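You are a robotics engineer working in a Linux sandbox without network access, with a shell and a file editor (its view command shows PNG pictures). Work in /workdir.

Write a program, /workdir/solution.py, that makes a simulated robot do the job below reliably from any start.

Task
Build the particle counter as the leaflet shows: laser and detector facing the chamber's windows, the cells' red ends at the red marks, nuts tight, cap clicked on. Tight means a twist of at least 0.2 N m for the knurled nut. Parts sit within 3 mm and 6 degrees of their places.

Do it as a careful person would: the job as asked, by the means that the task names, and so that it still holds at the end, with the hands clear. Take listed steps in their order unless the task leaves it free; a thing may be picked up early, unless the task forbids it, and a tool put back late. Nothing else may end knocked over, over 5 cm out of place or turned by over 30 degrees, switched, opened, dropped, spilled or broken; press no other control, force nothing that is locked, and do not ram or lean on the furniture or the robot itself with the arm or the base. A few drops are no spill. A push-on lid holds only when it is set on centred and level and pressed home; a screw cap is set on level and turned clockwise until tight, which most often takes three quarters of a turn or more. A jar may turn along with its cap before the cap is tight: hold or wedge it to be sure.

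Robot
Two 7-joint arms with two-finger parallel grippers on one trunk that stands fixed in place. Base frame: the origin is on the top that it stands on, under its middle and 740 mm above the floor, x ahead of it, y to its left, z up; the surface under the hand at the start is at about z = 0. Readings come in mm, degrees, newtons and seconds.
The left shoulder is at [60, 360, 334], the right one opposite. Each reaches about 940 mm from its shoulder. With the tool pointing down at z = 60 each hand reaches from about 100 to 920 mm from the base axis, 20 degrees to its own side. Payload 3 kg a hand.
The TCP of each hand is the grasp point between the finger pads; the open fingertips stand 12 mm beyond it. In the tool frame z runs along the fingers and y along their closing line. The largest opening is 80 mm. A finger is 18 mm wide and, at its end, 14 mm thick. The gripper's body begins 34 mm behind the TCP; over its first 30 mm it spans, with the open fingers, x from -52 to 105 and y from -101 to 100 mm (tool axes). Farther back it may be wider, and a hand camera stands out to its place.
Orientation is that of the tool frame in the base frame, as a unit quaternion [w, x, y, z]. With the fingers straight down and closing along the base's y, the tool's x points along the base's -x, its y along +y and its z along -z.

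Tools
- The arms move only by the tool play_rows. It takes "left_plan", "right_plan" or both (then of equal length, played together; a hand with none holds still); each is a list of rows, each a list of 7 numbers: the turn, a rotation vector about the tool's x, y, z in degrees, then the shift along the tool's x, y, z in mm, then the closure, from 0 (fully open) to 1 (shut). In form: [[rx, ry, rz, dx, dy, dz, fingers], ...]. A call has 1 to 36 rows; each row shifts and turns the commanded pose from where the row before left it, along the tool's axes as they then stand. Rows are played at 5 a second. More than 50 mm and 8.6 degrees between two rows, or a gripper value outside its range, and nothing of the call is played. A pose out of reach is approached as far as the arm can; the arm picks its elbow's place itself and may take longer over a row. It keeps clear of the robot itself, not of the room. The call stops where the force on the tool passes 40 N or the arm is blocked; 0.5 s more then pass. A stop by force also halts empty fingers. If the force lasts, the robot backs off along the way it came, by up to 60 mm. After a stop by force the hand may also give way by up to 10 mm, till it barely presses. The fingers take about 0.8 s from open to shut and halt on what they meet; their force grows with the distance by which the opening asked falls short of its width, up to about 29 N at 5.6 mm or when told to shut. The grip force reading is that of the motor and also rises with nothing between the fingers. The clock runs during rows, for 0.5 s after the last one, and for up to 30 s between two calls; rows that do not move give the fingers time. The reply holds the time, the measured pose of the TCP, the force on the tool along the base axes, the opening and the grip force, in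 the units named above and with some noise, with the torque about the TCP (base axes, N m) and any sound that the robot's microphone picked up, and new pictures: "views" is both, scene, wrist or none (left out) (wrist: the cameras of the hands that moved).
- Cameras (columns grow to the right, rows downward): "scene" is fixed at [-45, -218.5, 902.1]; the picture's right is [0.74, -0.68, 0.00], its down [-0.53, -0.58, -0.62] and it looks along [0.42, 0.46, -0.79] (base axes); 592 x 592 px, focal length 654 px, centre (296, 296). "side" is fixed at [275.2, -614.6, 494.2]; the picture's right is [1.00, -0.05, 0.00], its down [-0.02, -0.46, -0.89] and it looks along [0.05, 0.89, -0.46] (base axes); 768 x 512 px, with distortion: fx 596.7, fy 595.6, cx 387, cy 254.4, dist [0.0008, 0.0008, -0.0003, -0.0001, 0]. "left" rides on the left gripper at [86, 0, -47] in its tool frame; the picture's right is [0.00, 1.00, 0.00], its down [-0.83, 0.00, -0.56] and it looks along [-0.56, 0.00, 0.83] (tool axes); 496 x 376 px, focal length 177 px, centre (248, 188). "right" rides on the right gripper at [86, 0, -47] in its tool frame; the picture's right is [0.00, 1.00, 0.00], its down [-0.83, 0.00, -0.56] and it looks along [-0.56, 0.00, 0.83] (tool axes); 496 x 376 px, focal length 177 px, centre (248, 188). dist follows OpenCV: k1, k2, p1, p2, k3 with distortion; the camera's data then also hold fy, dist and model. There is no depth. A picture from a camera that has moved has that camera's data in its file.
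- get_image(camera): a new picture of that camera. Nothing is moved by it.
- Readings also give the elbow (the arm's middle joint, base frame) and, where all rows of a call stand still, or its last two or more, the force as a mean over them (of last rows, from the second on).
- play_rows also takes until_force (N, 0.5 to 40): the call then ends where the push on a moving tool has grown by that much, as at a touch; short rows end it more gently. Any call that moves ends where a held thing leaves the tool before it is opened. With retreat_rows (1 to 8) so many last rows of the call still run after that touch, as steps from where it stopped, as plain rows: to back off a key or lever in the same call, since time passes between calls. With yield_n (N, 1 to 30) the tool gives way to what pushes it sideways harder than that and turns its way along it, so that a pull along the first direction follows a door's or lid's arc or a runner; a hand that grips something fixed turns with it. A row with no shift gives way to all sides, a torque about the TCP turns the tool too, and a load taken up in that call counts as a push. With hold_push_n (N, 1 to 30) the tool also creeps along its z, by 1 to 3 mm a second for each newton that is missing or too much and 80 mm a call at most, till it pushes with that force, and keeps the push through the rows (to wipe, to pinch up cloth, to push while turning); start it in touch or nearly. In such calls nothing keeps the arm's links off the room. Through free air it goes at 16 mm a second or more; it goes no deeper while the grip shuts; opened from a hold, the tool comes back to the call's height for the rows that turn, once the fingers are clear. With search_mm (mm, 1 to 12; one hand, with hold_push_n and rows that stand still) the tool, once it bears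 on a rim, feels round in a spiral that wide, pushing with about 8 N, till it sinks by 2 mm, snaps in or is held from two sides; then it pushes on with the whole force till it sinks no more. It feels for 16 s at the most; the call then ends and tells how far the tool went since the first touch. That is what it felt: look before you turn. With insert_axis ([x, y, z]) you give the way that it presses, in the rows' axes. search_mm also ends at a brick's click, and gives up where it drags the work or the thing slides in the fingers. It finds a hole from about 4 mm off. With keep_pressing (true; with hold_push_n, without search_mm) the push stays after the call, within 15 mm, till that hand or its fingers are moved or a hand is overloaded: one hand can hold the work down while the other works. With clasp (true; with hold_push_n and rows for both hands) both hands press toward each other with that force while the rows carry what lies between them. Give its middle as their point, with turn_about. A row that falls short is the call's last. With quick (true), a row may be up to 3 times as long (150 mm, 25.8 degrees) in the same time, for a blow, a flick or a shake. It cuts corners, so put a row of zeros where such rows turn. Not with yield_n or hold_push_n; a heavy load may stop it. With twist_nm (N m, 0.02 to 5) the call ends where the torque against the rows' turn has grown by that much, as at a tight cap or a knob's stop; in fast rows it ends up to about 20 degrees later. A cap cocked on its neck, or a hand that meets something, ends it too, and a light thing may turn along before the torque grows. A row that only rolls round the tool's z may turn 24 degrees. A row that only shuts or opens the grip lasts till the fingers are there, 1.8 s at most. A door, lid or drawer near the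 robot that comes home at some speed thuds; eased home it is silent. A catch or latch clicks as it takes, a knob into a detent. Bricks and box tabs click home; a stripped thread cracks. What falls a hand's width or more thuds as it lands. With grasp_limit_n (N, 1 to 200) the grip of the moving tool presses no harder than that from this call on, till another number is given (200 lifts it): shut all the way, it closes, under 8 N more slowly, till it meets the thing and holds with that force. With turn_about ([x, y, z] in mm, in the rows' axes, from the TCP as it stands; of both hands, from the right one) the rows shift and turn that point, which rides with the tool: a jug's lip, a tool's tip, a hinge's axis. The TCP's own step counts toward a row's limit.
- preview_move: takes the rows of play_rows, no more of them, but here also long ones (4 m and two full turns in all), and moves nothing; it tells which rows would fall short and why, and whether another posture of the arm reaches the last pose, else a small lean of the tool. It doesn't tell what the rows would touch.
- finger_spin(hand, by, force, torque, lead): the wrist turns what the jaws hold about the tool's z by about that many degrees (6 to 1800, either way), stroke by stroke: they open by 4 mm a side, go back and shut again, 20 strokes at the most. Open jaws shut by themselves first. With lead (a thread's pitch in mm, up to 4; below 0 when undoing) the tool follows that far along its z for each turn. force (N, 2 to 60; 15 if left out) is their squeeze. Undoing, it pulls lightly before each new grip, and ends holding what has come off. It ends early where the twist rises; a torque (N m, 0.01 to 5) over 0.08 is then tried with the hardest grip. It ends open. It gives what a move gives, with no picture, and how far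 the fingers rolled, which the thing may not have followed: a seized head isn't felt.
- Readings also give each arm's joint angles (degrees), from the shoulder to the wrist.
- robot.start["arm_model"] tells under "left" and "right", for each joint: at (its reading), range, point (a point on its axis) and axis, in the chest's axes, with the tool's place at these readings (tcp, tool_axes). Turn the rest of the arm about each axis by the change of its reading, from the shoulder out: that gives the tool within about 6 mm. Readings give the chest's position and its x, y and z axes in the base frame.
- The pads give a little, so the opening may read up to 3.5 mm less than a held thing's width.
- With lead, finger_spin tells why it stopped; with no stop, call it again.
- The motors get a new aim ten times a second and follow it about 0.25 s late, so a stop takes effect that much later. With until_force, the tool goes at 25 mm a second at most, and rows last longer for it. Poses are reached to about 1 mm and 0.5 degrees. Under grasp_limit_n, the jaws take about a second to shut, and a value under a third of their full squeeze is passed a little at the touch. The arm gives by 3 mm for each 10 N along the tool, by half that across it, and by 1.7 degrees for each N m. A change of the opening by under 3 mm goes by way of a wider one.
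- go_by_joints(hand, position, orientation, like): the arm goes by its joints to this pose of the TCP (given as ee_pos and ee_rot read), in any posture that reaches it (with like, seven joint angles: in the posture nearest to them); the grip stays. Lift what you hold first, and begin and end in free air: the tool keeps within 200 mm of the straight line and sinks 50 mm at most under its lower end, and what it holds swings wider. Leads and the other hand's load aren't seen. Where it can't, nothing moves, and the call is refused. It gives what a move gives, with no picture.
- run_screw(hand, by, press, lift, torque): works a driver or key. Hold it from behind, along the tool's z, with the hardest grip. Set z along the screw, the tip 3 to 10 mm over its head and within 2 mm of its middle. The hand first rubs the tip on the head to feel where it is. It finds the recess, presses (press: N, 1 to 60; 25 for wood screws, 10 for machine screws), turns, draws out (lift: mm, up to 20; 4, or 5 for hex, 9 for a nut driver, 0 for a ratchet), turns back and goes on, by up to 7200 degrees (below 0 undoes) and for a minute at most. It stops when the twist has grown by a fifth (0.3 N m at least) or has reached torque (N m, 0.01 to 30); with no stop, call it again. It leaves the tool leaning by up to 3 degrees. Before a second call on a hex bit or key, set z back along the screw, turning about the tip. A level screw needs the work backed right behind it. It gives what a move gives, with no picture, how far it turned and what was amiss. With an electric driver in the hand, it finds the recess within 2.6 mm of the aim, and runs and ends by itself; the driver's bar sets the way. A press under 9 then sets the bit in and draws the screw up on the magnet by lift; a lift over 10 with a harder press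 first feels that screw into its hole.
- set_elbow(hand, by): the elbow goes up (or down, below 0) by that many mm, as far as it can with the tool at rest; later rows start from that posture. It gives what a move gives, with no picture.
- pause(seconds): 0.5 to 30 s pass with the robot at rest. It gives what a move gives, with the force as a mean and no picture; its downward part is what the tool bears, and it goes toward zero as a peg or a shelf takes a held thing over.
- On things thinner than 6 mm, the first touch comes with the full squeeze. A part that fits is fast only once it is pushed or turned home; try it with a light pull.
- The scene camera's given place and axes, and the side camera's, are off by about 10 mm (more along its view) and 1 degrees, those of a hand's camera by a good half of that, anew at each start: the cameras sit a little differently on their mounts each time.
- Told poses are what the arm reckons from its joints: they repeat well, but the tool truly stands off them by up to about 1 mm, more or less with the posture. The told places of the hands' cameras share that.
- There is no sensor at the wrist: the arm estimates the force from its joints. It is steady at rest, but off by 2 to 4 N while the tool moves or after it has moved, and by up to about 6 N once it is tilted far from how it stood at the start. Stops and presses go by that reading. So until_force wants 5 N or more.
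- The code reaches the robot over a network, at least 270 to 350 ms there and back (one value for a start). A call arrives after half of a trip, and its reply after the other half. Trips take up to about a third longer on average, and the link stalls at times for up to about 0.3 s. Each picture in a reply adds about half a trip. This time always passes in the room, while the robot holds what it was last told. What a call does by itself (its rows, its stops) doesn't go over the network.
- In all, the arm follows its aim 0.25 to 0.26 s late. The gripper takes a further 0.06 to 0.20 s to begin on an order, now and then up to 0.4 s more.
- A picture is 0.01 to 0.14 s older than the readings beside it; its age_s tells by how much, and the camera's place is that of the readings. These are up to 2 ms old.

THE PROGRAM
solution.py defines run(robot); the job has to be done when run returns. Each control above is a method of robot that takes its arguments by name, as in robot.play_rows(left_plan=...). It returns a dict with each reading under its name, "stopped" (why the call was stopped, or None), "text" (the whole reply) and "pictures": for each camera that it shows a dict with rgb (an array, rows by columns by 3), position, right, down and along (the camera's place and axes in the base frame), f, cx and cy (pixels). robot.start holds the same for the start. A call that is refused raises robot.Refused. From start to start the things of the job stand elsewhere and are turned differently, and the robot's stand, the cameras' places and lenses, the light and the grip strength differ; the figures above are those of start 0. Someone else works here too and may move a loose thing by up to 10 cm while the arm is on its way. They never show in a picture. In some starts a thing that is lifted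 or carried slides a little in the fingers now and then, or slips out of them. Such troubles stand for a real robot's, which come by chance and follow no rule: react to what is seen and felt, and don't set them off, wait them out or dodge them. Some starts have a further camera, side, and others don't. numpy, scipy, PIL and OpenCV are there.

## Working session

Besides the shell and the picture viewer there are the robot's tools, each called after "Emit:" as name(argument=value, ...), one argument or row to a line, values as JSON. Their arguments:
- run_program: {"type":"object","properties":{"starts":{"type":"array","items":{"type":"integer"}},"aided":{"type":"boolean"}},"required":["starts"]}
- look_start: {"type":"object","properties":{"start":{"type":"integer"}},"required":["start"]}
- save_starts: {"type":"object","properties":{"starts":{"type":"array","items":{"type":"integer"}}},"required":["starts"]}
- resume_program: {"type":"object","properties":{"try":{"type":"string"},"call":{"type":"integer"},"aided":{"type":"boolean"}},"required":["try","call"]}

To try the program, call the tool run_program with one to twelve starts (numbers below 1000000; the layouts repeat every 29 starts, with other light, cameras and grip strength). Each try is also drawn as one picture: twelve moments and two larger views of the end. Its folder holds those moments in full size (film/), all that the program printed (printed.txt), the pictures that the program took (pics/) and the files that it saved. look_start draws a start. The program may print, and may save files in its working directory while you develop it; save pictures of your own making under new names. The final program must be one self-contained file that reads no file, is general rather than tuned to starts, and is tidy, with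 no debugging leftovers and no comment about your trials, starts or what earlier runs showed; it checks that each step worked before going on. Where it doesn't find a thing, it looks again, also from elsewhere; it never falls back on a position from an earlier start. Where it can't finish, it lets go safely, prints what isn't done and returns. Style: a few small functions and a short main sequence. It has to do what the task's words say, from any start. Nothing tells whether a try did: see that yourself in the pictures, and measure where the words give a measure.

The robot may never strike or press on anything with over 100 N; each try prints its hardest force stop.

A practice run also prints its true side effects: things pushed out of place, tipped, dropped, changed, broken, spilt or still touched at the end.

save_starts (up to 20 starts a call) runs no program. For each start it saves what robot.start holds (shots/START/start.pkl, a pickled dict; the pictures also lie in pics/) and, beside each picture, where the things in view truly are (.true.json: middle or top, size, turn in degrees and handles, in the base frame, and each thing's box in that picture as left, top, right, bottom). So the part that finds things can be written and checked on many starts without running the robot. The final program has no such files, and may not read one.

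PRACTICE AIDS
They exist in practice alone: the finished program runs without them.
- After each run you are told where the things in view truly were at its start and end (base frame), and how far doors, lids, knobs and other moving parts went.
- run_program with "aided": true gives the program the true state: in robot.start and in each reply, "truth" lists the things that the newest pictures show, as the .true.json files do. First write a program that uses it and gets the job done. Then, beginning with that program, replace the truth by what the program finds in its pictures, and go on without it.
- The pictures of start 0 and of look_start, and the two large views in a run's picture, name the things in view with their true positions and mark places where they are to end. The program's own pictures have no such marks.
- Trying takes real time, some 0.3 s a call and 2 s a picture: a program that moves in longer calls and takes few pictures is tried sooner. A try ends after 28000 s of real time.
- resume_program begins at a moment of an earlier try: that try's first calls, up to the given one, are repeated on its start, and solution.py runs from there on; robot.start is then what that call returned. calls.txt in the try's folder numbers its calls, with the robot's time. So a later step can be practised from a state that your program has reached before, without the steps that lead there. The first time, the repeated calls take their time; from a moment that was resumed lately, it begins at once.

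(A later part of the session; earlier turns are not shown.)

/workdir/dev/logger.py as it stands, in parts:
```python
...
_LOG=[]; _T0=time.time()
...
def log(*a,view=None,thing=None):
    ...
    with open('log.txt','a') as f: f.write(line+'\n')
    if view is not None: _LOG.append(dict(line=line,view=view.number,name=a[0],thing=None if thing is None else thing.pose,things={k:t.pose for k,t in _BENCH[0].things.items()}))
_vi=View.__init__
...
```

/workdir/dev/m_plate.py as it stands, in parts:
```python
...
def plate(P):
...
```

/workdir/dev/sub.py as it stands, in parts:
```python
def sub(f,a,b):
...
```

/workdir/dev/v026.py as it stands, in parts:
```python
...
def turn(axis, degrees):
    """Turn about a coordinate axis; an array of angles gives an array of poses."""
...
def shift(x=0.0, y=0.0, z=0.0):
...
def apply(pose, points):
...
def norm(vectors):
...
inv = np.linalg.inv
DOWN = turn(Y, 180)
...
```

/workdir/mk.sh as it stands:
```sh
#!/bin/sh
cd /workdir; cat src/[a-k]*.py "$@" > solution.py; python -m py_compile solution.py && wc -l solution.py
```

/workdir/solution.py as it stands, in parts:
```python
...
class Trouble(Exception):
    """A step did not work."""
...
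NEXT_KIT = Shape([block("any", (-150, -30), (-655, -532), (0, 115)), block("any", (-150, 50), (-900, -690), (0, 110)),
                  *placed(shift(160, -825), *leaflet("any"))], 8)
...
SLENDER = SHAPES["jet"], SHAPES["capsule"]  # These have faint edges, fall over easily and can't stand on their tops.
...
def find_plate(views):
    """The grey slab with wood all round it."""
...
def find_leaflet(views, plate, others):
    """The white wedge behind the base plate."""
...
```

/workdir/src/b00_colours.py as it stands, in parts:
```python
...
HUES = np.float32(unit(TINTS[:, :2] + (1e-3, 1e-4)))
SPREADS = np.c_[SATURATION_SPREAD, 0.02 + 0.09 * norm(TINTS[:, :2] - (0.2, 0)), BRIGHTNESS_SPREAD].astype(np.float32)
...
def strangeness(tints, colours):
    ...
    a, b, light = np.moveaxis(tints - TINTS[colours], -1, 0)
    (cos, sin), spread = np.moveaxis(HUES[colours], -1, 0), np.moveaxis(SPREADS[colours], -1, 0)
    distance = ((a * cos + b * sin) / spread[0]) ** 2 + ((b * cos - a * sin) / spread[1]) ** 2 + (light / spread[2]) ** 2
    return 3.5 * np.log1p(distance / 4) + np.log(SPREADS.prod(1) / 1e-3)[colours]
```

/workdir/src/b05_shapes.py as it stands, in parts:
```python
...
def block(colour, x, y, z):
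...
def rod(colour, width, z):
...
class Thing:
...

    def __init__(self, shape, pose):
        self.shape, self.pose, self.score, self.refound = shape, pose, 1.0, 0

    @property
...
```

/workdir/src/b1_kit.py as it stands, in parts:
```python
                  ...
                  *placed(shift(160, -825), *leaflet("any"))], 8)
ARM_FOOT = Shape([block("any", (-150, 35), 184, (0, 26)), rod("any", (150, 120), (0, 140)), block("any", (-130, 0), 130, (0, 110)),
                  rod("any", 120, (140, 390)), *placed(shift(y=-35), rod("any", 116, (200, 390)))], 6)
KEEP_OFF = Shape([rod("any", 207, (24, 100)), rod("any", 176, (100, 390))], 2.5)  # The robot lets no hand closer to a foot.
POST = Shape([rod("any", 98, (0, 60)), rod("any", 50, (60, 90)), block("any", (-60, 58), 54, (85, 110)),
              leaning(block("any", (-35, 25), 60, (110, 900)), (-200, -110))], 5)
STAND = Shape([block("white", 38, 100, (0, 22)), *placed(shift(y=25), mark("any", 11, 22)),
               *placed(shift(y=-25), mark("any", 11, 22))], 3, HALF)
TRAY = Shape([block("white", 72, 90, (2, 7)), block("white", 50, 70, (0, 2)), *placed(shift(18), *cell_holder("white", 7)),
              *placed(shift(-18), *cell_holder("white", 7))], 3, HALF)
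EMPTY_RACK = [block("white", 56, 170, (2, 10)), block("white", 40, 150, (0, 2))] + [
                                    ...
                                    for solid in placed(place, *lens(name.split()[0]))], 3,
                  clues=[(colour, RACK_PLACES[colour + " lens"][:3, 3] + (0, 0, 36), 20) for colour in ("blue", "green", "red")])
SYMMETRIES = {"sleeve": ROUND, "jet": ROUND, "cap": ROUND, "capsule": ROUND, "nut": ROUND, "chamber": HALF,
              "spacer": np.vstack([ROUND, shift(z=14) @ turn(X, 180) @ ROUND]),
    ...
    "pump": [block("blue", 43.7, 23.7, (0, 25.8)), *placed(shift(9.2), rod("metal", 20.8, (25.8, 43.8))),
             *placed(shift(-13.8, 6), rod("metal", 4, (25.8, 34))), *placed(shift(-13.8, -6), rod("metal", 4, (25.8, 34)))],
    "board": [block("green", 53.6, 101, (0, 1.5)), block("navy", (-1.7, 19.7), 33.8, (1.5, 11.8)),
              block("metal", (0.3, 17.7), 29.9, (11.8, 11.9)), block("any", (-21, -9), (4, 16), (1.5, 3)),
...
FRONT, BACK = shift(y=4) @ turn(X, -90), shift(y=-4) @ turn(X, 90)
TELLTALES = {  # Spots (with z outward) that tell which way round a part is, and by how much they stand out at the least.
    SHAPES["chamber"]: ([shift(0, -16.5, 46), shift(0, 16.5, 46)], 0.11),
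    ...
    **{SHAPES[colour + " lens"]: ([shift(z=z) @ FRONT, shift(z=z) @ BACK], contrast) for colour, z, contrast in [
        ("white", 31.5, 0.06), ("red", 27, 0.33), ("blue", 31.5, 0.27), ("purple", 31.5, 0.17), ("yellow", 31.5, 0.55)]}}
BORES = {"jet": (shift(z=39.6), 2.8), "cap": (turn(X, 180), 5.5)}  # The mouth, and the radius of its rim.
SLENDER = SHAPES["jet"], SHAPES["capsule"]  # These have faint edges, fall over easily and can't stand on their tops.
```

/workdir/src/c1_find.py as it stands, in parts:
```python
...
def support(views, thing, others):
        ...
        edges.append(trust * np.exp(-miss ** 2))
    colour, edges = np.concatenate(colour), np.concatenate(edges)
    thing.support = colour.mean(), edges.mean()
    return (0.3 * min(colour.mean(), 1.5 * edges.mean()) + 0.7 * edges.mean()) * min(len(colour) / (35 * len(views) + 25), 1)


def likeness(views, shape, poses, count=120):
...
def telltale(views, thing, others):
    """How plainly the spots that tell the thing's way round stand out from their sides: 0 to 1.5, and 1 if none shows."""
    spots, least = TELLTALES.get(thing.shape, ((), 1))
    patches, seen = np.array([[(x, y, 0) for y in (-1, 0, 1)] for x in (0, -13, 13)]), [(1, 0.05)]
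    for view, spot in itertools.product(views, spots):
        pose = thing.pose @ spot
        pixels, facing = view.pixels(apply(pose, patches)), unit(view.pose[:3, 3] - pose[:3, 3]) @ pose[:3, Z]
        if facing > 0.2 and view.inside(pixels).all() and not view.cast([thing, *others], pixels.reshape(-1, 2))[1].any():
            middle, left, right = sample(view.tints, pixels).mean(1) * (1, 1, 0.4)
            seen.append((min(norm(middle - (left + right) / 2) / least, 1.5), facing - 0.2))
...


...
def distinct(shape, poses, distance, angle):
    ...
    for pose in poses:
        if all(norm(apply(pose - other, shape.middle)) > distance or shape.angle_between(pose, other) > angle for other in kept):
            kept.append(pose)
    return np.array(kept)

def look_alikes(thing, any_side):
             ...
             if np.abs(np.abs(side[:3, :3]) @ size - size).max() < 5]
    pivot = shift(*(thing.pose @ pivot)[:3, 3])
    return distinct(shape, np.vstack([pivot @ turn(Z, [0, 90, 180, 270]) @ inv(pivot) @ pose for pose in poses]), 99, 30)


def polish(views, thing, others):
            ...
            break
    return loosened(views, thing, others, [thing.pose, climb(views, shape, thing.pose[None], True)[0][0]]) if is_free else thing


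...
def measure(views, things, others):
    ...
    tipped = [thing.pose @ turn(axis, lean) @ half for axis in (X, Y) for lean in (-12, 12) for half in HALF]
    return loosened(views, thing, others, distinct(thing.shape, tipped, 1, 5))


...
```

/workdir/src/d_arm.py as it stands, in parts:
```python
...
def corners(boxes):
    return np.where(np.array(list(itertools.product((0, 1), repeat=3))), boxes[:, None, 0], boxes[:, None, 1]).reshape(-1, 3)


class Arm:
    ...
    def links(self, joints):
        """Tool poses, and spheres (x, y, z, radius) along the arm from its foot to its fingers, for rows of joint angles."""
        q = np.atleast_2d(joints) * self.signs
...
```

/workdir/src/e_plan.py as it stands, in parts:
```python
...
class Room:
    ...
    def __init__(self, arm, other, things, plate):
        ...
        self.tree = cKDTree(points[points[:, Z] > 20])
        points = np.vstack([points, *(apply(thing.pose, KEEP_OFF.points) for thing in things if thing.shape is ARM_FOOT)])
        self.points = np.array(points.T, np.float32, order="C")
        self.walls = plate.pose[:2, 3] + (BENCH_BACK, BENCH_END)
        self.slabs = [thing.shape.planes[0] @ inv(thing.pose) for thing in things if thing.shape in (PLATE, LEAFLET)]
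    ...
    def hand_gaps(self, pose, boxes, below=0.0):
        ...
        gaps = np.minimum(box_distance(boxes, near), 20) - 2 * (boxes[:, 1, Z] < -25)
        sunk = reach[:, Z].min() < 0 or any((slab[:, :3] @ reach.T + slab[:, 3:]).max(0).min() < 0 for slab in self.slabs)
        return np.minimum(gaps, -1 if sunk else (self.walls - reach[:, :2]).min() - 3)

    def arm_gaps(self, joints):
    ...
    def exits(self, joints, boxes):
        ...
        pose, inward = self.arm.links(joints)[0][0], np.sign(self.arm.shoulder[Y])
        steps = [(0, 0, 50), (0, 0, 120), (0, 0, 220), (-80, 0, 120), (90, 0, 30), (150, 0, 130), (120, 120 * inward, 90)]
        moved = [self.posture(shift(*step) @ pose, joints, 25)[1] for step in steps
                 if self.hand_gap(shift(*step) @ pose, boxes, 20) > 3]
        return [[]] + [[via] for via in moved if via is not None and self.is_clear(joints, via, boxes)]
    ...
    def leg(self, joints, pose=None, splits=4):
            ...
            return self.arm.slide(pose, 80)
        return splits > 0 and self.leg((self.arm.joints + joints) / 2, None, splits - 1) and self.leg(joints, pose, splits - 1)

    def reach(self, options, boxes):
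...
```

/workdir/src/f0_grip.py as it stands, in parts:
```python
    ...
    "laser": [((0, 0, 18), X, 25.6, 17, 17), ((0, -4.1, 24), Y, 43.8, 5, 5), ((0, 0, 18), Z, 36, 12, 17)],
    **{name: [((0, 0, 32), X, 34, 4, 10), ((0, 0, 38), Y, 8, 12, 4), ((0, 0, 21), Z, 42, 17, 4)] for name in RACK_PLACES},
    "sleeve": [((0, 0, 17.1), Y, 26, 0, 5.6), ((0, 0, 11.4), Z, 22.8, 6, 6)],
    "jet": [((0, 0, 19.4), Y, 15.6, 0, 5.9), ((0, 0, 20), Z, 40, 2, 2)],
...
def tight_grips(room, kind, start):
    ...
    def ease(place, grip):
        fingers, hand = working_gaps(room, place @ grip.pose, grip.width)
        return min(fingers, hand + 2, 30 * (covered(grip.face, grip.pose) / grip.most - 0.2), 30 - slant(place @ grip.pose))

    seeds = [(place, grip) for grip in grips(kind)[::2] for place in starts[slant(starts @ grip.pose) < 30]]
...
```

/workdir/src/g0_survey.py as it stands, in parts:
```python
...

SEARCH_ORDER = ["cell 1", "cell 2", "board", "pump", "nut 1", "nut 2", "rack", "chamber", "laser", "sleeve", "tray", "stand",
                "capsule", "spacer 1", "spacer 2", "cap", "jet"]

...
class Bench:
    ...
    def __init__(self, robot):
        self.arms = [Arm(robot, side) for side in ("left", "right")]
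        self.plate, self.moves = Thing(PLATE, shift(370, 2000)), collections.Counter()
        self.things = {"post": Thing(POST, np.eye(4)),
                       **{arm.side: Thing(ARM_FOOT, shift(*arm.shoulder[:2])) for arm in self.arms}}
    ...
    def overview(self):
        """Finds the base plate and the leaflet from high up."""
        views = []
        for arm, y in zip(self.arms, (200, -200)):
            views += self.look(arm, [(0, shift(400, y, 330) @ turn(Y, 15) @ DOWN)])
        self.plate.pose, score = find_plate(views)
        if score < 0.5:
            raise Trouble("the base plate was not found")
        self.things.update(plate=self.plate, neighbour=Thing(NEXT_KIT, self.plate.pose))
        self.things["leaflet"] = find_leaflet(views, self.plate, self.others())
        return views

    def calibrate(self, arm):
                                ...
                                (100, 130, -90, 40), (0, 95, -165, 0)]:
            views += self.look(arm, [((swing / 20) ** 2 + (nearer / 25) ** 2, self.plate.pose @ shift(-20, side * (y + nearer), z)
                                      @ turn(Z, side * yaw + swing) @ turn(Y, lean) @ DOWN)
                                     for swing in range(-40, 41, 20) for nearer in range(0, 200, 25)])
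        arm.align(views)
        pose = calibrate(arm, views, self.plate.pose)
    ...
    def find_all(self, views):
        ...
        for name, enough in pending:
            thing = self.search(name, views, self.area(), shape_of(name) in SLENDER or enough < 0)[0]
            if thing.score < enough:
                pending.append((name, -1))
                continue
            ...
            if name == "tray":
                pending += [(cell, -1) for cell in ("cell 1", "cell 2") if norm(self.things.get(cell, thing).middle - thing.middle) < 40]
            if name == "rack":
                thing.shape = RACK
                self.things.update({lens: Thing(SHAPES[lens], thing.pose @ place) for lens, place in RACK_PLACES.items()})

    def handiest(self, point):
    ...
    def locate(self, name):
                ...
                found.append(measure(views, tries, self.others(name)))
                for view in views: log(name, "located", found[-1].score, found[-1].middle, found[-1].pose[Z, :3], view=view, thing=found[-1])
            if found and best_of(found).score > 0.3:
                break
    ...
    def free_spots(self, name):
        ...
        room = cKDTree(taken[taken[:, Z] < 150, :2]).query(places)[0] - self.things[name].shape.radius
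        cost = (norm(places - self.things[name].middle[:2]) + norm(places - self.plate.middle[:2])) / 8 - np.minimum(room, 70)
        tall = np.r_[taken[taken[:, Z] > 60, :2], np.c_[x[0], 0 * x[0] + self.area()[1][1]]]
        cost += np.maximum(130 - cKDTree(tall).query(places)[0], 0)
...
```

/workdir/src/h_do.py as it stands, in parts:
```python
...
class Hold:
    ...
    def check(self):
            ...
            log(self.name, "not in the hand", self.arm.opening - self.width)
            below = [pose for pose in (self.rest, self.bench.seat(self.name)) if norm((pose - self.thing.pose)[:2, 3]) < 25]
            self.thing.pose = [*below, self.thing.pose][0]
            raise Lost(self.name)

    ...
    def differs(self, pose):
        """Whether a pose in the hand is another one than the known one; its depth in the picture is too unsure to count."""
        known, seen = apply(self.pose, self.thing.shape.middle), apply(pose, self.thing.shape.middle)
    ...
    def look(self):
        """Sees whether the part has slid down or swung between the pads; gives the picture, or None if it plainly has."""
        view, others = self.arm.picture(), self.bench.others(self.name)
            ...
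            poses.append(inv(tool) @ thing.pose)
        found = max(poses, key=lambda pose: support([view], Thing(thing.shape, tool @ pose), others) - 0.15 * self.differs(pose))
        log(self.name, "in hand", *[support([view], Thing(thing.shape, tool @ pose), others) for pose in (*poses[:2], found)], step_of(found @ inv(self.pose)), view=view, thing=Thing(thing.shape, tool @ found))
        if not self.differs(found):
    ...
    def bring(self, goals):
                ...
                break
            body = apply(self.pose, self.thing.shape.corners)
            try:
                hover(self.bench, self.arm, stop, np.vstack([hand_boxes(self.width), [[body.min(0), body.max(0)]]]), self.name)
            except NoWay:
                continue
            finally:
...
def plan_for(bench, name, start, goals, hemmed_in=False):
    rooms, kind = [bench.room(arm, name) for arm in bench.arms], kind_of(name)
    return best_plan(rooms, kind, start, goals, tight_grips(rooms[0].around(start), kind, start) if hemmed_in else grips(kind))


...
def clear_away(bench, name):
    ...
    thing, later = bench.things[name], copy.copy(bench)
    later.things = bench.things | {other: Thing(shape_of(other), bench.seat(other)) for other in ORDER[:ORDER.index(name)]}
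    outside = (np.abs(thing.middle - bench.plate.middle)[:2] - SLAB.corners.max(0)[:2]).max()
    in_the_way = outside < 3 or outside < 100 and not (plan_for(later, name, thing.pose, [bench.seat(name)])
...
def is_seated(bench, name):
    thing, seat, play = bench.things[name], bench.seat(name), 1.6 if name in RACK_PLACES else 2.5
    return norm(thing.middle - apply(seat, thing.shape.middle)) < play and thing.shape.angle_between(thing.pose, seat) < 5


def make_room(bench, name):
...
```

```bash
cd /workdir && cat dev/t51.py dev/off.py dev/t68.py; grep -l "laser located" runs/04*/log.txt runs/03*/log.txt
```

```text
exec(open('/workdir/dev/off.py').read())
import re
W=[]
for a in sys.argv[1:]:
    run,pat,*n=a.split(':'); W+=[v for v in logged(run) if re.search(pat,v.name) and v.thing is not None][:int(n[0]) if n else 15]
for v in W: v.expect(v.others); print(v.name,'%.2f'%support([v],v.thing,v.others),np.round(v.thing.support,2),end=' | ')
show(W,5,280)
exec(open('/workdir/dev/lib.py').read())
import json
for f in sorted(glob.glob('/workdir/src/[f-k]*.py')): exec(compile(open(f).read(),f,'exec'),globals())
class FakeRobot:
    def __init__(s,start): s.start=start
def offline(n):
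    """Bench and views of a recorded survey"""
    F=pickle.load(open(f'/workdir/dev/{n}.pkl','rb')); b=Bench(FakeRobot(F['start'])); A={a.side:a for a in b.arms}; V=[]
    for d in F['D']:
        a=A[d['side']]; a.pose=d['pose']; a.opening=d['opening']; v=View(a,d['pic']); v.name=d['name']; v.raw=d['pic']['rgb']; V.append(v)
    b.plate.pose,_=find_plate(V[:2]); first=True
    for a in b.arms[::-1]:
        W=[v for v in V if v.arm is a and v.name[:3]=='cal']; a.align(W); pose=calibrate(a,W,b.plate.pose)
        if first: b.plate.pose=shift(*pose[:2,3])@turn(Z,step_of(pose)[5]); first=False
        a.shift_frame(b.plate.pose[:3,3]-pose[:3,3]); a.joints=PARKED
    b.things.update(plate=b.plate,neighbour=Thing(NEXT_KIT,b.plate.pose))
    b.things['leaflet']=find_leaflet(V[:2],b.plate,b.others())
    return b,V,F['start']['truth']
def mosaic(V,y0,z=8,s=1.0):
    x,y=np.meshgrid(np.arange(680,-20,-s),np.arange(y0+600,y0-600,-s),indexing='ij'); P=np.stack([x,y,0*x+z],-1); best=np.full(x.shape,1e9); im=np.zeros(x.shape+(3,),'u1')
    for v in V:
        px=v.pixels(P); c,r=np.moveaxis(np.int32(px.clip(0,v.size-1)+.5),-1,0); d=norm(P-v.pose[:3,3]); q=d*(d/v.pose[2,3])**2
        ok=v.inside(px)&(v.tops[r,c]<900)&(q<best); im[ok]=sample(v.raw,px)[ok]; best[ok]=q[ok]
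    return im
def with_things(n):
    b,V,tr=offline(n)
    for k,p in pickle.load(open(f'/workdir/dev/{n}_things.pkl','rb')).items():
        if k not in b.things: b.things[k]=Thing(RACK if k=='rack' else shape_of(k),p)
    return b,V,tr
class LogArm:
    told_offset=np.zeros(3); correction=np.eye(4); pose=None
def logged_old(run):
    o=[]
    for e in pickle.load(open(f'/workdir/runs/{run}/log.pkl','rb')):
        a=LogArm(); a.mount=e['mount']; a.opening=e['opening']; P=e['pose']
        v=View(a,dict(rgb=e['rgb'],f=176.6,cx=248,cy=188,position=P[:3,3],right=P[:3,0],down=P[:3,1],along=P[:3,2])); v.raw=e['rgb']; v.name=' '.join(e['line'].split('[')[0].split())
        sh=dict(rack=RACK,leaflet=LEAFLET,neighbour=NEXT_KIT,plate=PLATE,post=POST,left=ARM_FOOT,right=ARM_FOOT)
        v.things={k:Thing(sh.get(k) or shape_of(k),p) for k,p in e['things'].items()}; v.part=e['name']
        v.thing=None if e['thing'] is None else Thing(v.things[e['name']].shape,e['thing']); v.others=[t for k,t in v.things.items() if k!=e['name']]; o.append(v)
    return o
FIXED=dict(rack=RACK,leaflet=LEAFLET,neighbour=NEXT_KIT,plate=PLATE,post=POST,left=ARM_FOOT,right=ARM_FOOT)
def all_views(run):
    o=[]
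    for e in pickle.load(open(f'/workdir/runs/{run}/views.pkl','rb')):
        a=LogArm(); a.mount=e['mount']; a.opening=e['opening']; P=e['pose']; rgb=cv2.imdecode(e['png'],1)
        v=View(a,dict(rgb=rgb,f=e['f'],cx=248,cy=188,position=P[:3,3],right=P[:3,0],down=P[:3,1],along=P[:3,2])); v.raw=rgb; v.t=e['t']; v.name='%.0f'%v.t; o.append(v)
    return o
def logged(run):
    o=[]; A=all_views(run)
    for e in pickle.load(open(f'/workdir/runs/{run}/log.pkl','rb')):
        v=copy.copy(A[e['view']]); v.name=' '.join(e['line'].split('[')[0].split())
        v.things={k:Thing(FIXED.get(k) or shape_of(k),p) for k,p in e['things'].items()}; v.part=e['name']
        v.thing=None if e['thing'] is None else Thing(v.things[e['name']].shape,e['thing']); v.others=[t for k,t in v.things.items() if k!=e['name']]; o.append(v)
    return o
def show(V,n=5,size=300,mm=None,gain=1.2): out([over(v,[v.thing],mm or v.thing.shape.radius*2.2+25,size,gain,v.others) for v in V],n)
def state(run,name,start):
    st=pickle.load(open(f'/workdir/shots/{start%29}/start.pkl','rb')); b=Bench(FakeRobot(st)); S=pickle.load(open(f'/workdir/runs/{run}/{name}.pkl','rb'))
    sh=dict(rack=RACK,leaflet=LEAFLET,neighbour=NEXT_KIT); b.plate.pose=S['things']['plate']; b.things['plate']=b.plate
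    for k,p in S['things'].items():
        if k not in b.things: b.things[k]=Thing(sh.get(k) or shape_of(k),p)
    for a in b.arms: a.joints=PARKED
    return b
def pic_views(run,start,last):
    """survey views of an old run, from its pics folder"""
    S=pickle.load(open(f'/workdir/runs/{run}/survey.pkl','rb')); o=[]
    for f in sorted(glob.glob(f'/workdir/runs/{run}/pics/*.json')):
        k,side=f.split('/')[-1][:-5].split('_')
        if side not in('left','right') or not 0<int(k)<=last: continue
        d=S['arms'][side=='right']; a=LogArm(); a.told_offset=d['told_offset']; a.correction=d['correction']; a.mount=d['told_mount']@d['correction']; a.opening=80
        p=json.load(open(f)); p['rgb']=cv2.imread(f[:-4]+'png')[...,::-1].copy(); v=View(a,p); v.raw=p['rgb']; v.name=k+side[0]; o.append(v)
    return o
def truth_of(start):
    tr={}
    for f in glob.glob(f'/workdir/shots/{start%29}/**/*.true.json',recursive=True):
        j=json.load(open(f)); j=j if isinstance(j,list) else j.get('things')
        for t in j: tr[t['name'],tuple(t['centre'])]=t
    return list(tr.values())
def dataset(key):
    D=pickle.load(open(f'/workdir/dev/D/{key}.pkl','rb')); V=[]
    for k,e in enumerate(D['views']):
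        a=LogArm(); a.mount=e['mount']; a.opening=e['opening']; P=e['pose']; rgb=cv2.imdecode(e['png'],1)
        v=View(a,dict(rgb=rgb,f=e['f'],cx=248,cy=188,position=P[:3,3],right=P[:3,0],down=P[:3,1],along=P[:3,2])); v.raw=rgb; v.name=f'{key}:{k}'; V.append(v)
    b=Bench(FakeRobot(pickle.load(open(f"/workdir/shots/{D['start']%29}/start.pkl",'rb')))); b.plate.pose=D['plate']
    b.things.update(plate=b.plate,neighbour=Thing(NEXT_KIT,b.plate.pose),leaflet=Thing(LEAFLET,D['leaflet']))
    for a in b.arms: a.joints=PARKED
    return b,V[:D['n']],truth_of(D['start']),{k:[V[i] for i in c] for k,c in D['close'].items()}
KEYS=[f.split('/')[-1][:-4] for f in sorted(glob.glob('/workdir/dev/D/*_*.pkl'))]
def golden(key):
    b,V,tr,close=dataset(key)
    for k,p in pickle.load(open(f'/workdir/dev/G/{key}.pkl','rb')).items():
        if k not in b.things: b.things[k]=Thing(FIXED.get(k) or shape_of(k),p)
    return b,V,close
exec(open('/workdir/dev/off.py').read())
import multiprocessing as mp,os
def faces(z): return [shift(0,4,z)@turn(X,-90),shift(0,-4,z)@turn(X,90)]
TR={'chamber':[shift(0,y,46) for y in(-16.5,16.5)],**{n:faces(31.5) for n in RACK_PLACES},'red lens':faces(27),'green lens':[shift(z=42),faces(29)[0]]}
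FA={'chamber':[turn(Z,90)@shift(0,y,46) for y in(-16.5,16.5)]+[shift(22,16,23)@turn(Y,90)],**{n:faces(38) for n in RACK_PLACES},'red lens':faces(33),'green lens':[faces(29)[1],faces(35)[0]]}
G=np.array([[(x,y,0) for y in(-1,0,1)] for x in(0,-13,13)],float)
def con(v,t,tell,oth):
    P=t.pose@tell; px=v.pixels(apply(P,G)); eye=v.pose[:3,3]-P[:3,3]; f=unit(eye)@P[:3,Z]
    if f<.2 or not v.inside(px).all() or v.cast([t,*oth],px.reshape(-1,2))[1].any(): return None
    on,*b=sample(v.tints,px).mean(1); d=np.mean(b,0)-on; return norm(d),norm(d[:2]),f,norm(eye)
def one(run):
    o=[]
    for v in logged(run):
        if v.part in TR and v.thing is not None and ('seen' in v.name or 'located' in v.name) and float(support([v.expect(v.others) or v],v.thing,v.others))>.25:
            if run[:3]+run[9:] in('040114','04298','045127','045126'): continue
            for kind,T in(('true',TR),('false',FA)):
                for k,tell in enumerate(T[v.part]):
                    c=con(v,v.thing,tell,v.others)
                    if c: o.append((kind,v.part+('%d'%k if 'green' in v.part else ''),run+' '+v.name,*c))
    return o
runs=[f.split('/')[-2] for f in sorted(glob.glob('runs/03[45]_*/views.pkl')+glob.glob('runs/04[0125]*/views.pkl'))]
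with mp.Pool() as p: O=sum(p.map(one,runs,1),[])
pickle.dump(O,open('/tmp/tell.pkl','wb'))
for name in sorted({o[1] for o in O}):
    for kind in ('true','false'):
        c=np.array([o[3:] for o in O if o[:2]==(kind,name)])
        if len(c): print(name,kind,len(c),np.percentile(c[:,0],[0,5,50,95,100]).round(2),'ab',np.percentile(c[:,1],[0,5,50,95,100]).round(2),'f',np.percentile(c[:,2],[0,50,100]).round(1))
runs/040_start92/log.txt
runs/045_start103/log.txt
runs/035_start108/log.txt
```

```bash
cd /workdir && rm -f v/s.png; python dev/t51.py "040_start92:laser (located|seen):6" "045_start103:laser (located|seen):5" "035_start108:laser (located|seen):4" | cut -c1-900
```

```text
196 laser seen -0.22 -0.22 [-0.91  0.07] | 212 laser located 0.33 [0.37 0.31] | 212 laser located 0.47 [0.57 0.43] | 236 laser seen 0.12 0.12 [-0.02  0.17] | 251 laser located 0.51 [0.57 0.48] | 251 laser located 0.56 [0.72 0.49] | 259 laser seen 0.57 0.57 [0.73 0.51] | 280 laser located 0.68 0.61 [0.62 0.61] | 280 laser located 0.68 0.71 [0.71 0.7 ] | 293 laser seen 0.60 0.60 [0.72 0.55] | 316 laser seen 0.69 0.69 [0.69 0.69] | 332 laser seen 0.53 0.53 [0.7  0.46] | 354 laser seen 0.07 0.60 [0.68 0.56] | 373 laser located 0.62 [0.64 0.61] | 373 laser located 0.41 [0.47 0.38] | 
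```

View /workdir/v/s.png

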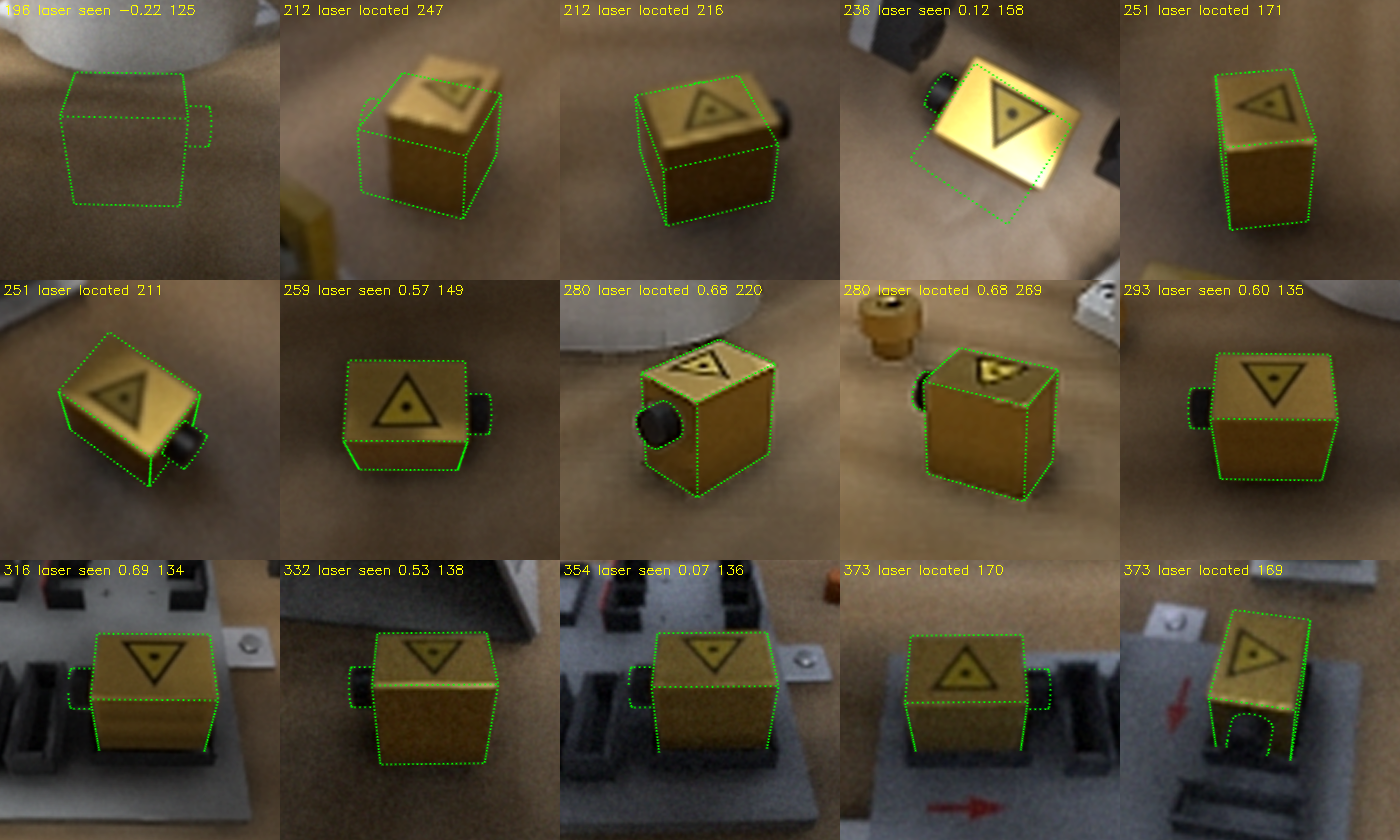

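```bash
cd /workdir && cp -r src /tmp/src_045b && cat dev/sub.py && awk 'length>120{print FILENAME":"FNR": "length}' src/*.py | wc -l; awk 'length>120 && !/log\(/{print FILENAME":"FNR": "length}' src/*.py; python -m pyflakes --version 2>&1 | head -1; python -m vulture --version 2>&1 | head -1
python - <<'E'
import re,glob,collections
s=''.join(open(f).read() for f in sorted(glob.glob('/workdir/src/[a-k]*.py')))
s='\n'.join(l for l in s.split('\n') if 'log(' not in l or 'np.log' in l)
w=collections.Counter(re.findall(r'[A-Za-z_][A-Za-z_0-9]*',re.sub(r'""".*?"""|#[^\n]*','',s,flags=re.S)))
import ast
names=set()
t=ast.parse(''.join(open(f).read() for f in sorted(glob.glob('/workdir/src/[a-k]*.py'))))
for n in ast.walk(t):
    if isinstance(n,(ast.FunctionDef,ast.ClassDef)): names.add(n.name)
    if isinstance(n,ast.Name) and isinstance(n.ctx,ast.Store): names.add(n.id)
    if isinstance(n,ast.Attribute) and isinstance(n.ctx,ast.Store): names.add(n.attr)
    if isinstance(n,ast.arg): names.add(n.arg)
print([n for n in names if w[n]<2])
E
```

```text
def sub(f,a,b):
    s=open(f).read(); assert s.count(a)==1,(f,a,s.count(a)); open(f,'w').write(s.replace(a,b))
41
src/b00_colours.py:31: 121
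src/b1_kit.py:70: 131
src/b1_kit.py:72: 124
src/b1_kit.py:77: 123
src/b1_kit.py:85: 129
src/b1_kit.py:107: 124
src/b1_kit.py:115: 121
src/b1_kit.py:119: 121
src/c1_find.py:75: 125
src/c1_find.py:150: 122
src/c1_find.py:156: 122
src/c1_find.py:180: 129
src/c1_find.py:192: 121
src/c1_find.py:204: 128
src/d_arm.py:44: 125
src/d_arm.py:81: 125
src/e_plan.py:17: 122
src/e_plan.py:38: 122
src/e_plan.py:90: 122
src/e_plan.py:153: 127
src/f0_grip.py:8: 122
src/f0_grip.py:103: 124
src/g0_survey.py:3: 125
src/g0_survey.py:67: 130
src/g0_survey.py:108: 137
src/g0_survey.py:111: 122
src/g0_survey.py:182: 126
src/h_do.py:57: 124
src/h_do.py:83: 124
src/h_do.py:88: 122
src/h_do.py:97: 129
src/h_do.py:115: 127
src/h_do.py:174: 127
src/h_do.py:246: 123
src/h_do.py:257: 122
python3.13: No module named pyflakes
python3.13: No module named vulture
['run']
```

```bash
cd /workdir && cat > /tmp/e1.py <<'E'
exec(open('dev/sub.py').read())
f='src/b00_colours.py'
sub(f,'''    (cos, sin), spread = np.moveaxis(HUES[colours], -1, 0), np.moveaxis(SPREADS[colours], -1, 0)
    distance = ((a * cos + b * sin) / spread[0]) ** 2 + ((b * cos - a * sin) / spread[1]) ** 2 + (light / spread[2]) ** 2
''','''    (cos, sin), spread = np.moveaxis(HUES[colours], -1, 0), np.moveaxis(SPREADS[colours], -1, 0)
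    saturation, hue = a * cos + b * sin, b * cos - a * sin
    distance = (saturation / spread[0]) ** 2 + (hue / spread[1]) ** 2 + (light / spread[2]) ** 2
''')
f='src/b1_kit.py'
sub(f,'''ARM_FOOT = Shape([block("any", (-150, 35), 184, (0, 26)), rod("any", (150, 120), (0, 140)), block("any", (-130, 0), 130, (0, 110)),
                  rod("any", 120, (140, 390)), *placed(shift(y=-35), rod("any", 116, (200, 390)))], 6)
KEEP_OFF = Shape([rod("any", 207, (24, 100)), rod("any", 176, (100, 390))], 2.5)  # The robot lets no hand closer to a foot.
''','''ARM_FOOT = Shape([block("any", (-150, 35), 184, (0, 26)), rod("any", (150, 120), (0, 140)),
                  block("any", (-130, 0), 130, (0, 110)), rod("any", 120, (140, 390)),
                  *placed(shift(y=-35), rod("any", 116, (200, 390)))], 6)
KEEP_OFF = Shape([rod("any", 207, (24, 100)), rod("any", 176, (100, 390))], 2.5)  # No hand may come closer to a foot.
''')
sub(f,'''TRAY = Shape([block("white", 72, 90, (2, 7)), block("white", 50, 70, (0, 2)), *placed(shift(18), *cell_holder("white", 7)),
              *placed(shift(-18), *cell_holder("white", 7))], 3, HALF)''','''TRAY = Shape([block("white", 72, 90, (2, 7)), block("white", 50, 70, (0, 2)),
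              *placed(shift(18), *cell_holder("white", 7)), *placed(shift(-18), *cell_holder("white", 7))], 3, HALF)''')
sub(f,'''                  clues=[(colour, RACK_PLACES[colour + " lens"][:3, 3] + (0, 0, 36), 20) for colour in ("blue", "green", "red")])''',
'''                  clues=[(colour, RACK_PLACES[colour + " lens"][:3, 3] + (0, 0, 36), 20)
                         for colour in ("blue", "green", "red")])''')
sub(f,'''             *placed(shift(-13.8, 6), rod("metal", 4, (25.8, 34))), *placed(shift(-13.8, -6), rod("metal", 4, (25.8, 34)))],''',
'''             *placed(shift(-13.8, 6), rod("metal", 4, (25.8, 34))),
             *placed(shift(-13.8, -6), rod("metal", 4, (25.8, 34)))],''')
sub(f,'''TELLTALES = {  # Spots (with z outward) that tell which way round a part is, and by how much they stand out at the least.''',
'''TELLTALES = {  # Spots (with z outward) that tell which way round a part is, and how much they stand out at least.''')
sub(f,'''        ("white", 31.5, 0.06), ("red", 27, 0.33), ("blue", 31.5, 0.27), ("purple", 31.5, 0.17), ("yellow", 31.5, 0.55)]}}''',
'''        ("white", 31.5, 0.06), ("red", 27, 0.33), ("blue", 31.5, 0.27), ("purple", 31.5, 0.17),
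        ("yellow", 31.5, 0.55)]},
}''')
f='src/c1_find.py'
sub(f,'''    colour, edges = np.concatenate(colour), np.concatenate(edges)
    thing.support = colour.mean(), edges.mean()
    return (0.3 * min(colour.mean(), 1.5 * edges.mean()) + 0.7 * edges.mean()) * min(len(colour) / (35 * len(views) + 25), 1)
''','''    colour, edges = np.concatenate(colour), np.concatenate(edges)
    log_support(thing, colour.mean(), edges.mean())
    in_sight = min(len(colour) / (35 * len(views) + 25), 1)
    return (0.3 * min(colour.mean(), 1.5 * edges.mean()) + 0.7 * edges.mean()) * in_sight
'''.replace("    log_support(thing, colour.mean(), edges.mean())\n",""))
sub(f,'''"""How plainly the spots that tell the thing's way round stand out from their sides: 0 to 1.5, and 1 if none shows."""
    spots, least = TELLTALES.get(thing.shape, ((), 1))''','''"""How plainly the marks that tell the thing's way round stand out: 0 to 1.5, and 1 if none shows."""
    marks, least = TELLTALES.get(thing.shape, ((), 1))''')
sub(f,'''    for view, spot in itertools.product(views, spots):''','''    for view, spot in itertools.product(views, marks):''')
sub(f,'''        if facing > 0.2 and view.inside(pixels).all() and not view.cast([thing, *others], pixels.reshape(-1, 2))[1].any():
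''','''        shows = facing > 0.2 and view.inside(pixels).all()
        if shows and not view.cast([thing, *others], pixels.reshape(-1, 2))[1].any():
''')
sub(f,'''        if all(norm(apply(pose - other, shape.middle)) > distance or shape.angle_between(pose, other) > angle for other in kept):''',
'''        if all(norm(apply(pose - other, shape.middle)) > distance or shape.angle_between(pose, other) > angle
               for other in kept):''')
sub(f,'''    pivot = shift(*(thing.pose @ pivot)[:3, 3])
    return distinct(shape, np.vstack([pivot @ turn(Z, [0, 90, 180, 270]) @ inv(pivot) @ pose for pose in poses]), 99, 30)
''','''    pivot = shift(*(thing.pose @ pivot)[:3, 3])
    turns = pivot @ turn(Z, [0, 90, 180, 270]) @ inv(pivot)
    return distinct(shape, np.vstack([turns @ pose for pose in poses]), 99, 30)
''')
sub(f,'''    return loosened(views, thing, others, [thing.pose, climb(views, shape, thing.pose[None], True)[0][0]]) if is_free else thing
''','''    if not is_free:
        return thing
    return loosened(views, thing, others, [thing.pose, climb(views, shape, thing.pose[None], True)[0][0]])
''')
sub(f,'''    return loosened(views, thing, others, distinct(thing.shape, tipped, 1, 5))
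''','''    loose = loosened(views, thing, others, distinct(thing.shape, tipped, 1, 5))
    return thing if loose is thing else best_of([loose, polish(views, loose, others)])
''')
f='src/d_arm.py'
sub(f,'''    return np.where(np.array(list(itertools.product((0, 1), repeat=3))), boxes[:, None, 0], boxes[:, None, 1]).reshape(-1, 3)
''','''    is_low = np.array(list(itertools.product((0, 1), repeat=3)))
    return np.where(is_low, boxes[:, None, 0], boxes[:, None, 1]).reshape(-1, 3)
''')
sub(f,'''"""Tool poses, and spheres (x, y, z, radius) along the arm from its foot to its fingers, for rows of joint angles."""''',
'''"""Tool poses, and spheres (x, y, z, radius) from the arm's foot to its fingers, for rows of joint angles."""''')
f='src/e_plan.py'
sub(f,'''        points = np.vstack([points, *(apply(thing.pose, KEEP_OFF.points) for thing in things if thing.shape is ARM_FOOT)])
        self.points = np.array(points.T, np.float32, order="C")
''','''        feet = [apply(thing.pose, KEEP_OFF.points) for thing in things if thing.shape is ARM_FOOT]
        self.points = np.array(np.vstack([points, *feet]).T, np.float32, order="C")
''')
sub(f,'''        sunk = reach[:, Z].min() < 0 or any((slab[:, :3] @ reach.T + slab[:, 3:]).max(0).min() < 0 for slab in self.slabs)
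''','''        sunk = reach[:, Z].min() < 0 or any((slab[:, :3] @ reach.T + slab[:, 3:]).max(0).min() < 0
                                            for slab in self.slabs)
''')
sub(f,'''        steps = [(0, 0, 50), (0, 0, 120), (0, 0, 220), (-80, 0, 120), (90, 0, 30), (150, 0, 130), (120, 120 * inward, 90)]
''','''        steps = [(0, 0, 50), (0, 0, 120), (0, 0, 220), (-80, 0, 120), (90, 0, 30), (150, 0, 130),
                 (120, 120 * inward, 90)]
''')
sub(f,'''        return splits > 0 and self.leg((self.arm.joints + joints) / 2, None, splits - 1) and self.leg(joints, pose, splits - 1)
''','''        halfway = (self.arm.joints + joints) / 2
        return splits > 0 and self.leg(halfway, None, splits - 1) and self.leg(joints, pose, splits - 1)
''')
f='src/f0_grip.py'
sub(f,'''    **{name: [((0, 0, 32), X, 34, 4, 10), ((0, 0, 38), Y, 8, 12, 4), ((0, 0, 21), Z, 42, 17, 4)] for name in RACK_PLACES},
''','''    **dict.fromkeys(RACK_PLACES, [((0, 0, 32), X, 34, 4, 10), ((0, 0, 38), Y, 8, 12, 4), ((0, 0, 21), Z, 42, 17, 4)]),
''')
sub(f,'''        return min(fingers, hand + 2, 30 * (covered(grip.face, grip.pose) / grip.most - 0.2), 30 - slant(place @ grip.pose))
''','''        held = covered(grip.face, grip.pose) / grip.most
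        return min(fingers, hand + 2, 30 * (held - 0.2), 30 - slant(place @ grip.pose))
''')
f='src/g0_survey.py'
sub(f,'''SEARCH_ORDER = ["cell 1", "cell 2", "board", "pump", "nut 1", "nut 2", "rack", "chamber", "laser", "sleeve", "tray", "stand",
                "capsule", "spacer 1", "spacer 2", "cap", "jet"]''','''SEARCH_ORDER = ["cell 1", "cell 2", "board", "pump", "nut 1", "nut 2", "rack", "chamber", "laser", "sleeve", "tray",
                "stand", "capsule", "spacer 1", "spacer 2", "cap", "jet"]''')
sub(f,'''        self.plate, self.moves = Thing(PLATE, shift(370, 2000)), collections.Counter()
''','''        self.plate = Thing(PLATE, shift(350, 2000))  # Out of the way till it is found.
        self.moves = collections.Counter()
''')
sub(f,'''            views += self.look(arm, [((swing / 20) ** 2 + (nearer / 25) ** 2, self.plate.pose @ shift(-20, side * (y + nearer), z)
                                      @ turn(Z, side * yaw + swing) @ turn(Y, lean) @ DOWN)
                                     for swing in range(-40, 41, 20) for nearer in range(0, 200, 25)])
''','''            options = [((swing / 20) ** 2 + (nearer / 25) ** 2, self.plate.pose @ shift(-20, side * (y + nearer), z)
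                        @ turn(Z, side * yaw + swing) @ turn(Y, lean) @ DOWN)
                       for swing in range(-40, 41, 20) for nearer in range(0, 200, 25)]
            views += self.look(arm, options)
''')
sub(f,'''                pending += [(cell, -1) for cell in ("cell 1", "cell 2") if norm(self.things.get(cell, thing).middle - thing.middle) < 40]
''','''                pending += [(cell, -1) for cell in ("cell 1", "cell 2")
                            if norm(self.things.get(cell, thing).middle - thing.middle) < 40]
''')
sub(f,'''                self.things.update({lens: Thing(SHAPES[lens], thing.pose @ place) for lens, place in RACK_PLACES.items()})
''','''                self.things |= {part: Thing(SHAPES[part], thing.pose @ place) for part, place in RACK_PLACES.items()}
''')
sub(f,'''        cost = (norm(places - self.things[name].middle[:2]) + norm(places - self.plate.middle[:2])) / 8 - np.minimum(room, 70)
''','''        detour = norm(places - self.things[name].middle[:2]) + norm(places - self.plate.middle[:2])
        cost = detour / 8 - np.minimum(room, 70)
''')
sub(f,'''                for view in views: log(name, "located", found[-1].score, found[-1].middle, found[-1].pose[Z, :3], view=view, thing=found[-1])
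''','''                log(name, "located", found[-1].score, found[-1].middle, found[-1].pose[Z, :3], view=views, thing=found[-1])
''')
f='src/h_do.py'
sub(f,'''            below = [pose for pose in (self.rest, self.bench.seat(self.name)) if norm((pose - self.thing.pose)[:2, 3]) < 25]
''','''            below = [pose for pose in (self.rest, self.bench.seat(self.name))
                     if norm((pose - self.thing.pose)[:2, 3]) < 25]
''')
sub(f,'''"""Whether a pose in the hand is another one than the known one; its depth in the picture is too unsure to count."""''',
'''"""Whether a pose in the hand is not the known one; its depth in the picture is too unsure to count."""''')
sub(f,'''"""Sees whether the part has slid down or swung between the pads; gives the picture, or None if it plainly has."""''',
'''"""Sees whether the part has slid or swung between the pads; gives the picture, or None if it plainly has."""''')
sub(f,'''        found = max(poses, key=lambda pose: support([view], Thing(thing.shape, tool @ pose), others) - 0.15 * self.differs(pose))
''','''        found = max(poses, key=lambda pose: support([view], Thing(self.thing.shape, tool @ pose), others)
                    - 0.15 * self.differs(pose))
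''')
sub(f,'''            body = apply(self.pose, self.thing.shape.corners)
            try:
                hover(self.bench, self.arm, stop, np.vstack([hand_boxes(self.width), [[body.min(0), body.max(0)]]]), self.name)
''','''            body = apply(self.pose, self.thing.shape.corners)
            boxes = np.vstack([hand_boxes(self.width), [[body.min(0), body.max(0)]]])
            try:
                hover(self.bench, self.arm, stop, boxes, self.name)
''')
sub(f,'''    return best_plan(rooms, kind, start, goals, tight_grips(rooms[0].around(start), kind, start) if hemmed_in else grips(kind))
''','''    ways = tight_grips(rooms[0].around(start), kind, start) if hemmed_in else grips(kind)
    return best_plan(rooms, kind, start, goals, ways)
''')
sub(f,'''    later.things = bench.things | {other: Thing(shape_of(other), bench.seat(other)) for other in ORDER[:ORDER.index(name)]}
''','''    earlier = ORDER[:ORDER.index(name)]
    later.things = bench.things | {other: Thing(shape_of(other), bench.seat(other)) for other in earlier}
''')
sub(f,'''    thing, seat, play = bench.things[name], bench.seat(name), 1.6 if name in RACK_PLACES else 2.5
    return norm(thing.middle - apply(seat, thing.shape.middle)) < play and thing.shape.angle_between(thing.pose, seat) < 5
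''','''    thing, seat, play = bench.things[name], bench.seat(name), 1.6 if name in RACK_PLACES else 2.5
    off = norm(thing.middle - apply(seat, thing.shape.middle))
    return off < play and thing.shape.angle_between(thing.pose, seat) < 5
''')
f='dev/logger.py'
sub(f,'''    if view is not None: _LOG.append(dict(line=line,view=view.number''','''    for view in ([] if view is None else view if isinstance(view,list) else [view]): _LOG.append(dict(line=line,view=view.number''')
sub('dev/t51.py',",np.round(v.thing.support,2)","")
E
python /tmp/e1.py && awk 'length>120 && !/^ *log\(/{print FILENAME":"FNR": "length}' src/*.py; grep -n "log(" src/*.py | grep -v "^[^:]*:[0-9]*: *log(" ; grep -n "clicked" src/*.py | head; ./mk.sh dev/logger.py
```

```text
src/b00_colours.py:24:    return np.log(rgb + 6) @ np.float32([[0.7, -0.4, 0.15], [0, 0.8, 0.15], [-0.7, -0.4, 0.15]])
src/b00_colours.py:33:    return 3.5 * np.log1p(distance / 4) + np.log(SPREADS.prod(1) / 1e-3)[colours]
src/h_do.py:49:        self.rest, self.end, self.clicked = self.thing.pose, plan.end, False
src/h_do.py:54:        self.clicked |= "snap" in self.arm.reply["text"]
src/h_do.py:167:                home = self.clicked or self.press(aim, 22) < 3 and self.clicked
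1994 solution.py
```

```bash
cd /workdir && cat > /tmp/e2.py <<'E'
exec(open('dev/sub.py').read())
f='src/g0_survey.py'
sub(f,'''        """Finds the base plate and the leaflet from high up."""
        views = []
        for arm, y in zip(self.arms, (200, -200)):
            views += self.look(arm, [(0, shift(400, y, 330) @ turn(Y, 15) @ DOWN)])
        self.plate.pose, score = find_plate(views)
        if score < 0.5:
            raise Trouble("the base plate was not found")
        self.things.update(plate=self.plate, neighbour=Thing(NEXT_KIT, self.plate.pose))
        self.things["leaflet"] = find_leaflet(views, self.plate, self.others())
        return views
''','''        """Finds the base plate and the leaflet from high up, from more places if need be."""
        views = []
        for x, y, z in (400, 200, 330), (370, 50, 360), (370, 350, 360):
            for arm, side in zip(self.arms, (1, -1)):
                views += self.look(arm, [(0, shift(x, side * y, z) @ turn(Y, 15) @ DOWN)])
            pose, score = find_plate(views) if views else (None, 0)
            if score > 0.5:
                self.plate.pose = pose
                self.things.update(plate=self.plate, neighbour=Thing(NEXT_KIT, pose))
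                self.things["leaflet"] = find_leaflet(views, self.plate, self.others())
                return views
        raise Trouble("the base plate was not found")
''')
sub(f,'''            thing = self.search(name, views, self.area(), shape_of(name) in SLENDER or enough < 0)[0]
            if thing.score < enough:
''','''            unseen = Thing(shape_of(name), self.plate.pose, 0)
            thing, *_ = self.search(name, views, self.area(), shape_of(name) in SLENDER or enough < 0) or [unseen]
            if thing.score < enough:
''')
sub('src/b05_shapes.py','''    def __init__(self, shape, pose):
        self.shape, self.pose, self.score, self.refound = shape, pose, 1.0, 0
''','''    def __init__(self, shape, pose, score=1.0):
        self.shape, self.pose, self.score, self.refound = shape, pose, score, 0
''')
E
python /tmp/e2.py
cat > mkfinal.py <<'E'
import glob,re,py_compile
parts=[open(f).read().strip('\n') for f in sorted(glob.glob('/workdir/src/[a-k]*.py'))]
s='\n\n\n'.join(parts)+'\n'
s=re.sub(r'(?m)^ *log\(.*\n','',s)
open('/workdir/solution.py','w').write(s); py_compile.compile('/workdir/solution.py',doraise=True); print(s.count('\n'),'lines')
E
python mkfinal.py; grep -n "log(\|heard\|print(" solution.py; ./mk.sh dev/logger.py; cat dev/dry.py | head -30
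```

```text
1907 lines
116:    return np.log(rgb + 6) @ np.float32([[0.7, -0.4, 0.15], [0, 0.8, 0.15], [-0.7, -0.4, 0.15]])
125:    return 3.5 * np.log1p(distance / 4) + np.log(SPREADS.prod(1) / 1e-3)[colours]
1903:        print("Not done: %s (%s)." % (", ".join(undone), trouble))
1997 solution.py
"""dry run of the planner on the found poses"""
exec(open('/workdir/dev/off.py').read())
from multiprocessing import Pool
EV=[]; ST=dict(width=80,swings=0)
def log(*a,**k):
    if a[1]=='plan':
        if sum(a[3:])>11: EV.append('%s %s %.0f+%.0f+%.0f'%(a[0],a[2][0],*a[3:]))
    elif a[1] in('no plan','TROUBLE'):
        t=' '.join(map(str,a)).upper()
        if EV[-1:]!=[t]: EV.append(t)
        if a[1]=='TROUBLE' and a[2]=='Trouble': pickle.dump({k:t.pose for k,t in ST['b'].things.items()},open('/workdir/dev/stuck_%s.pkl'%ST['key'][:2],'wb')); raise Trouble('abort')
    elif a[1]=='turn' and (a[3]<26 or a[4]>9): EV.append('turn %s %d %.0f'%(a[2][0],a[3],a[4]))
def heard(a): return ''
def swing(s,joints,pose): s.joints=joints; s.pose=s.aim=pose; ST['swings']+=1
def play(s,rows,**o):
    for r in rows: s.aim=s.aim@motion(r)
    s.reply=dict(stopped=None,text='snap')
    if max(gap(s.aim,s.pose))>.01:
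        J=s.postures(s.aim)
        if not len(J): EV.append('UNREACHED'); s.aim=s.pose; return s.reply
        k=np.abs(J-s.joints).max(1).argmin()
        if np.abs(J[k]-s.joints).max()>60: EV.append('JUMP')
        s.joints=J[k]
    s.pose=s.aim; s.opening=ST['width'] if s.closure==1 else 80*(1-s.closure); return s.reply
def picture(s,opening=None):
    s.closure=s.closure if opening is None else float(1-opening/80); s.play([STILL]); return 1
Arm.swing,Arm.play,Arm.picture=swing,play,picture
FakeRobot.Refused=type('R',(Exception,),{})
def confirm(*a): pass
def as_seen(b,v,p): return p
```

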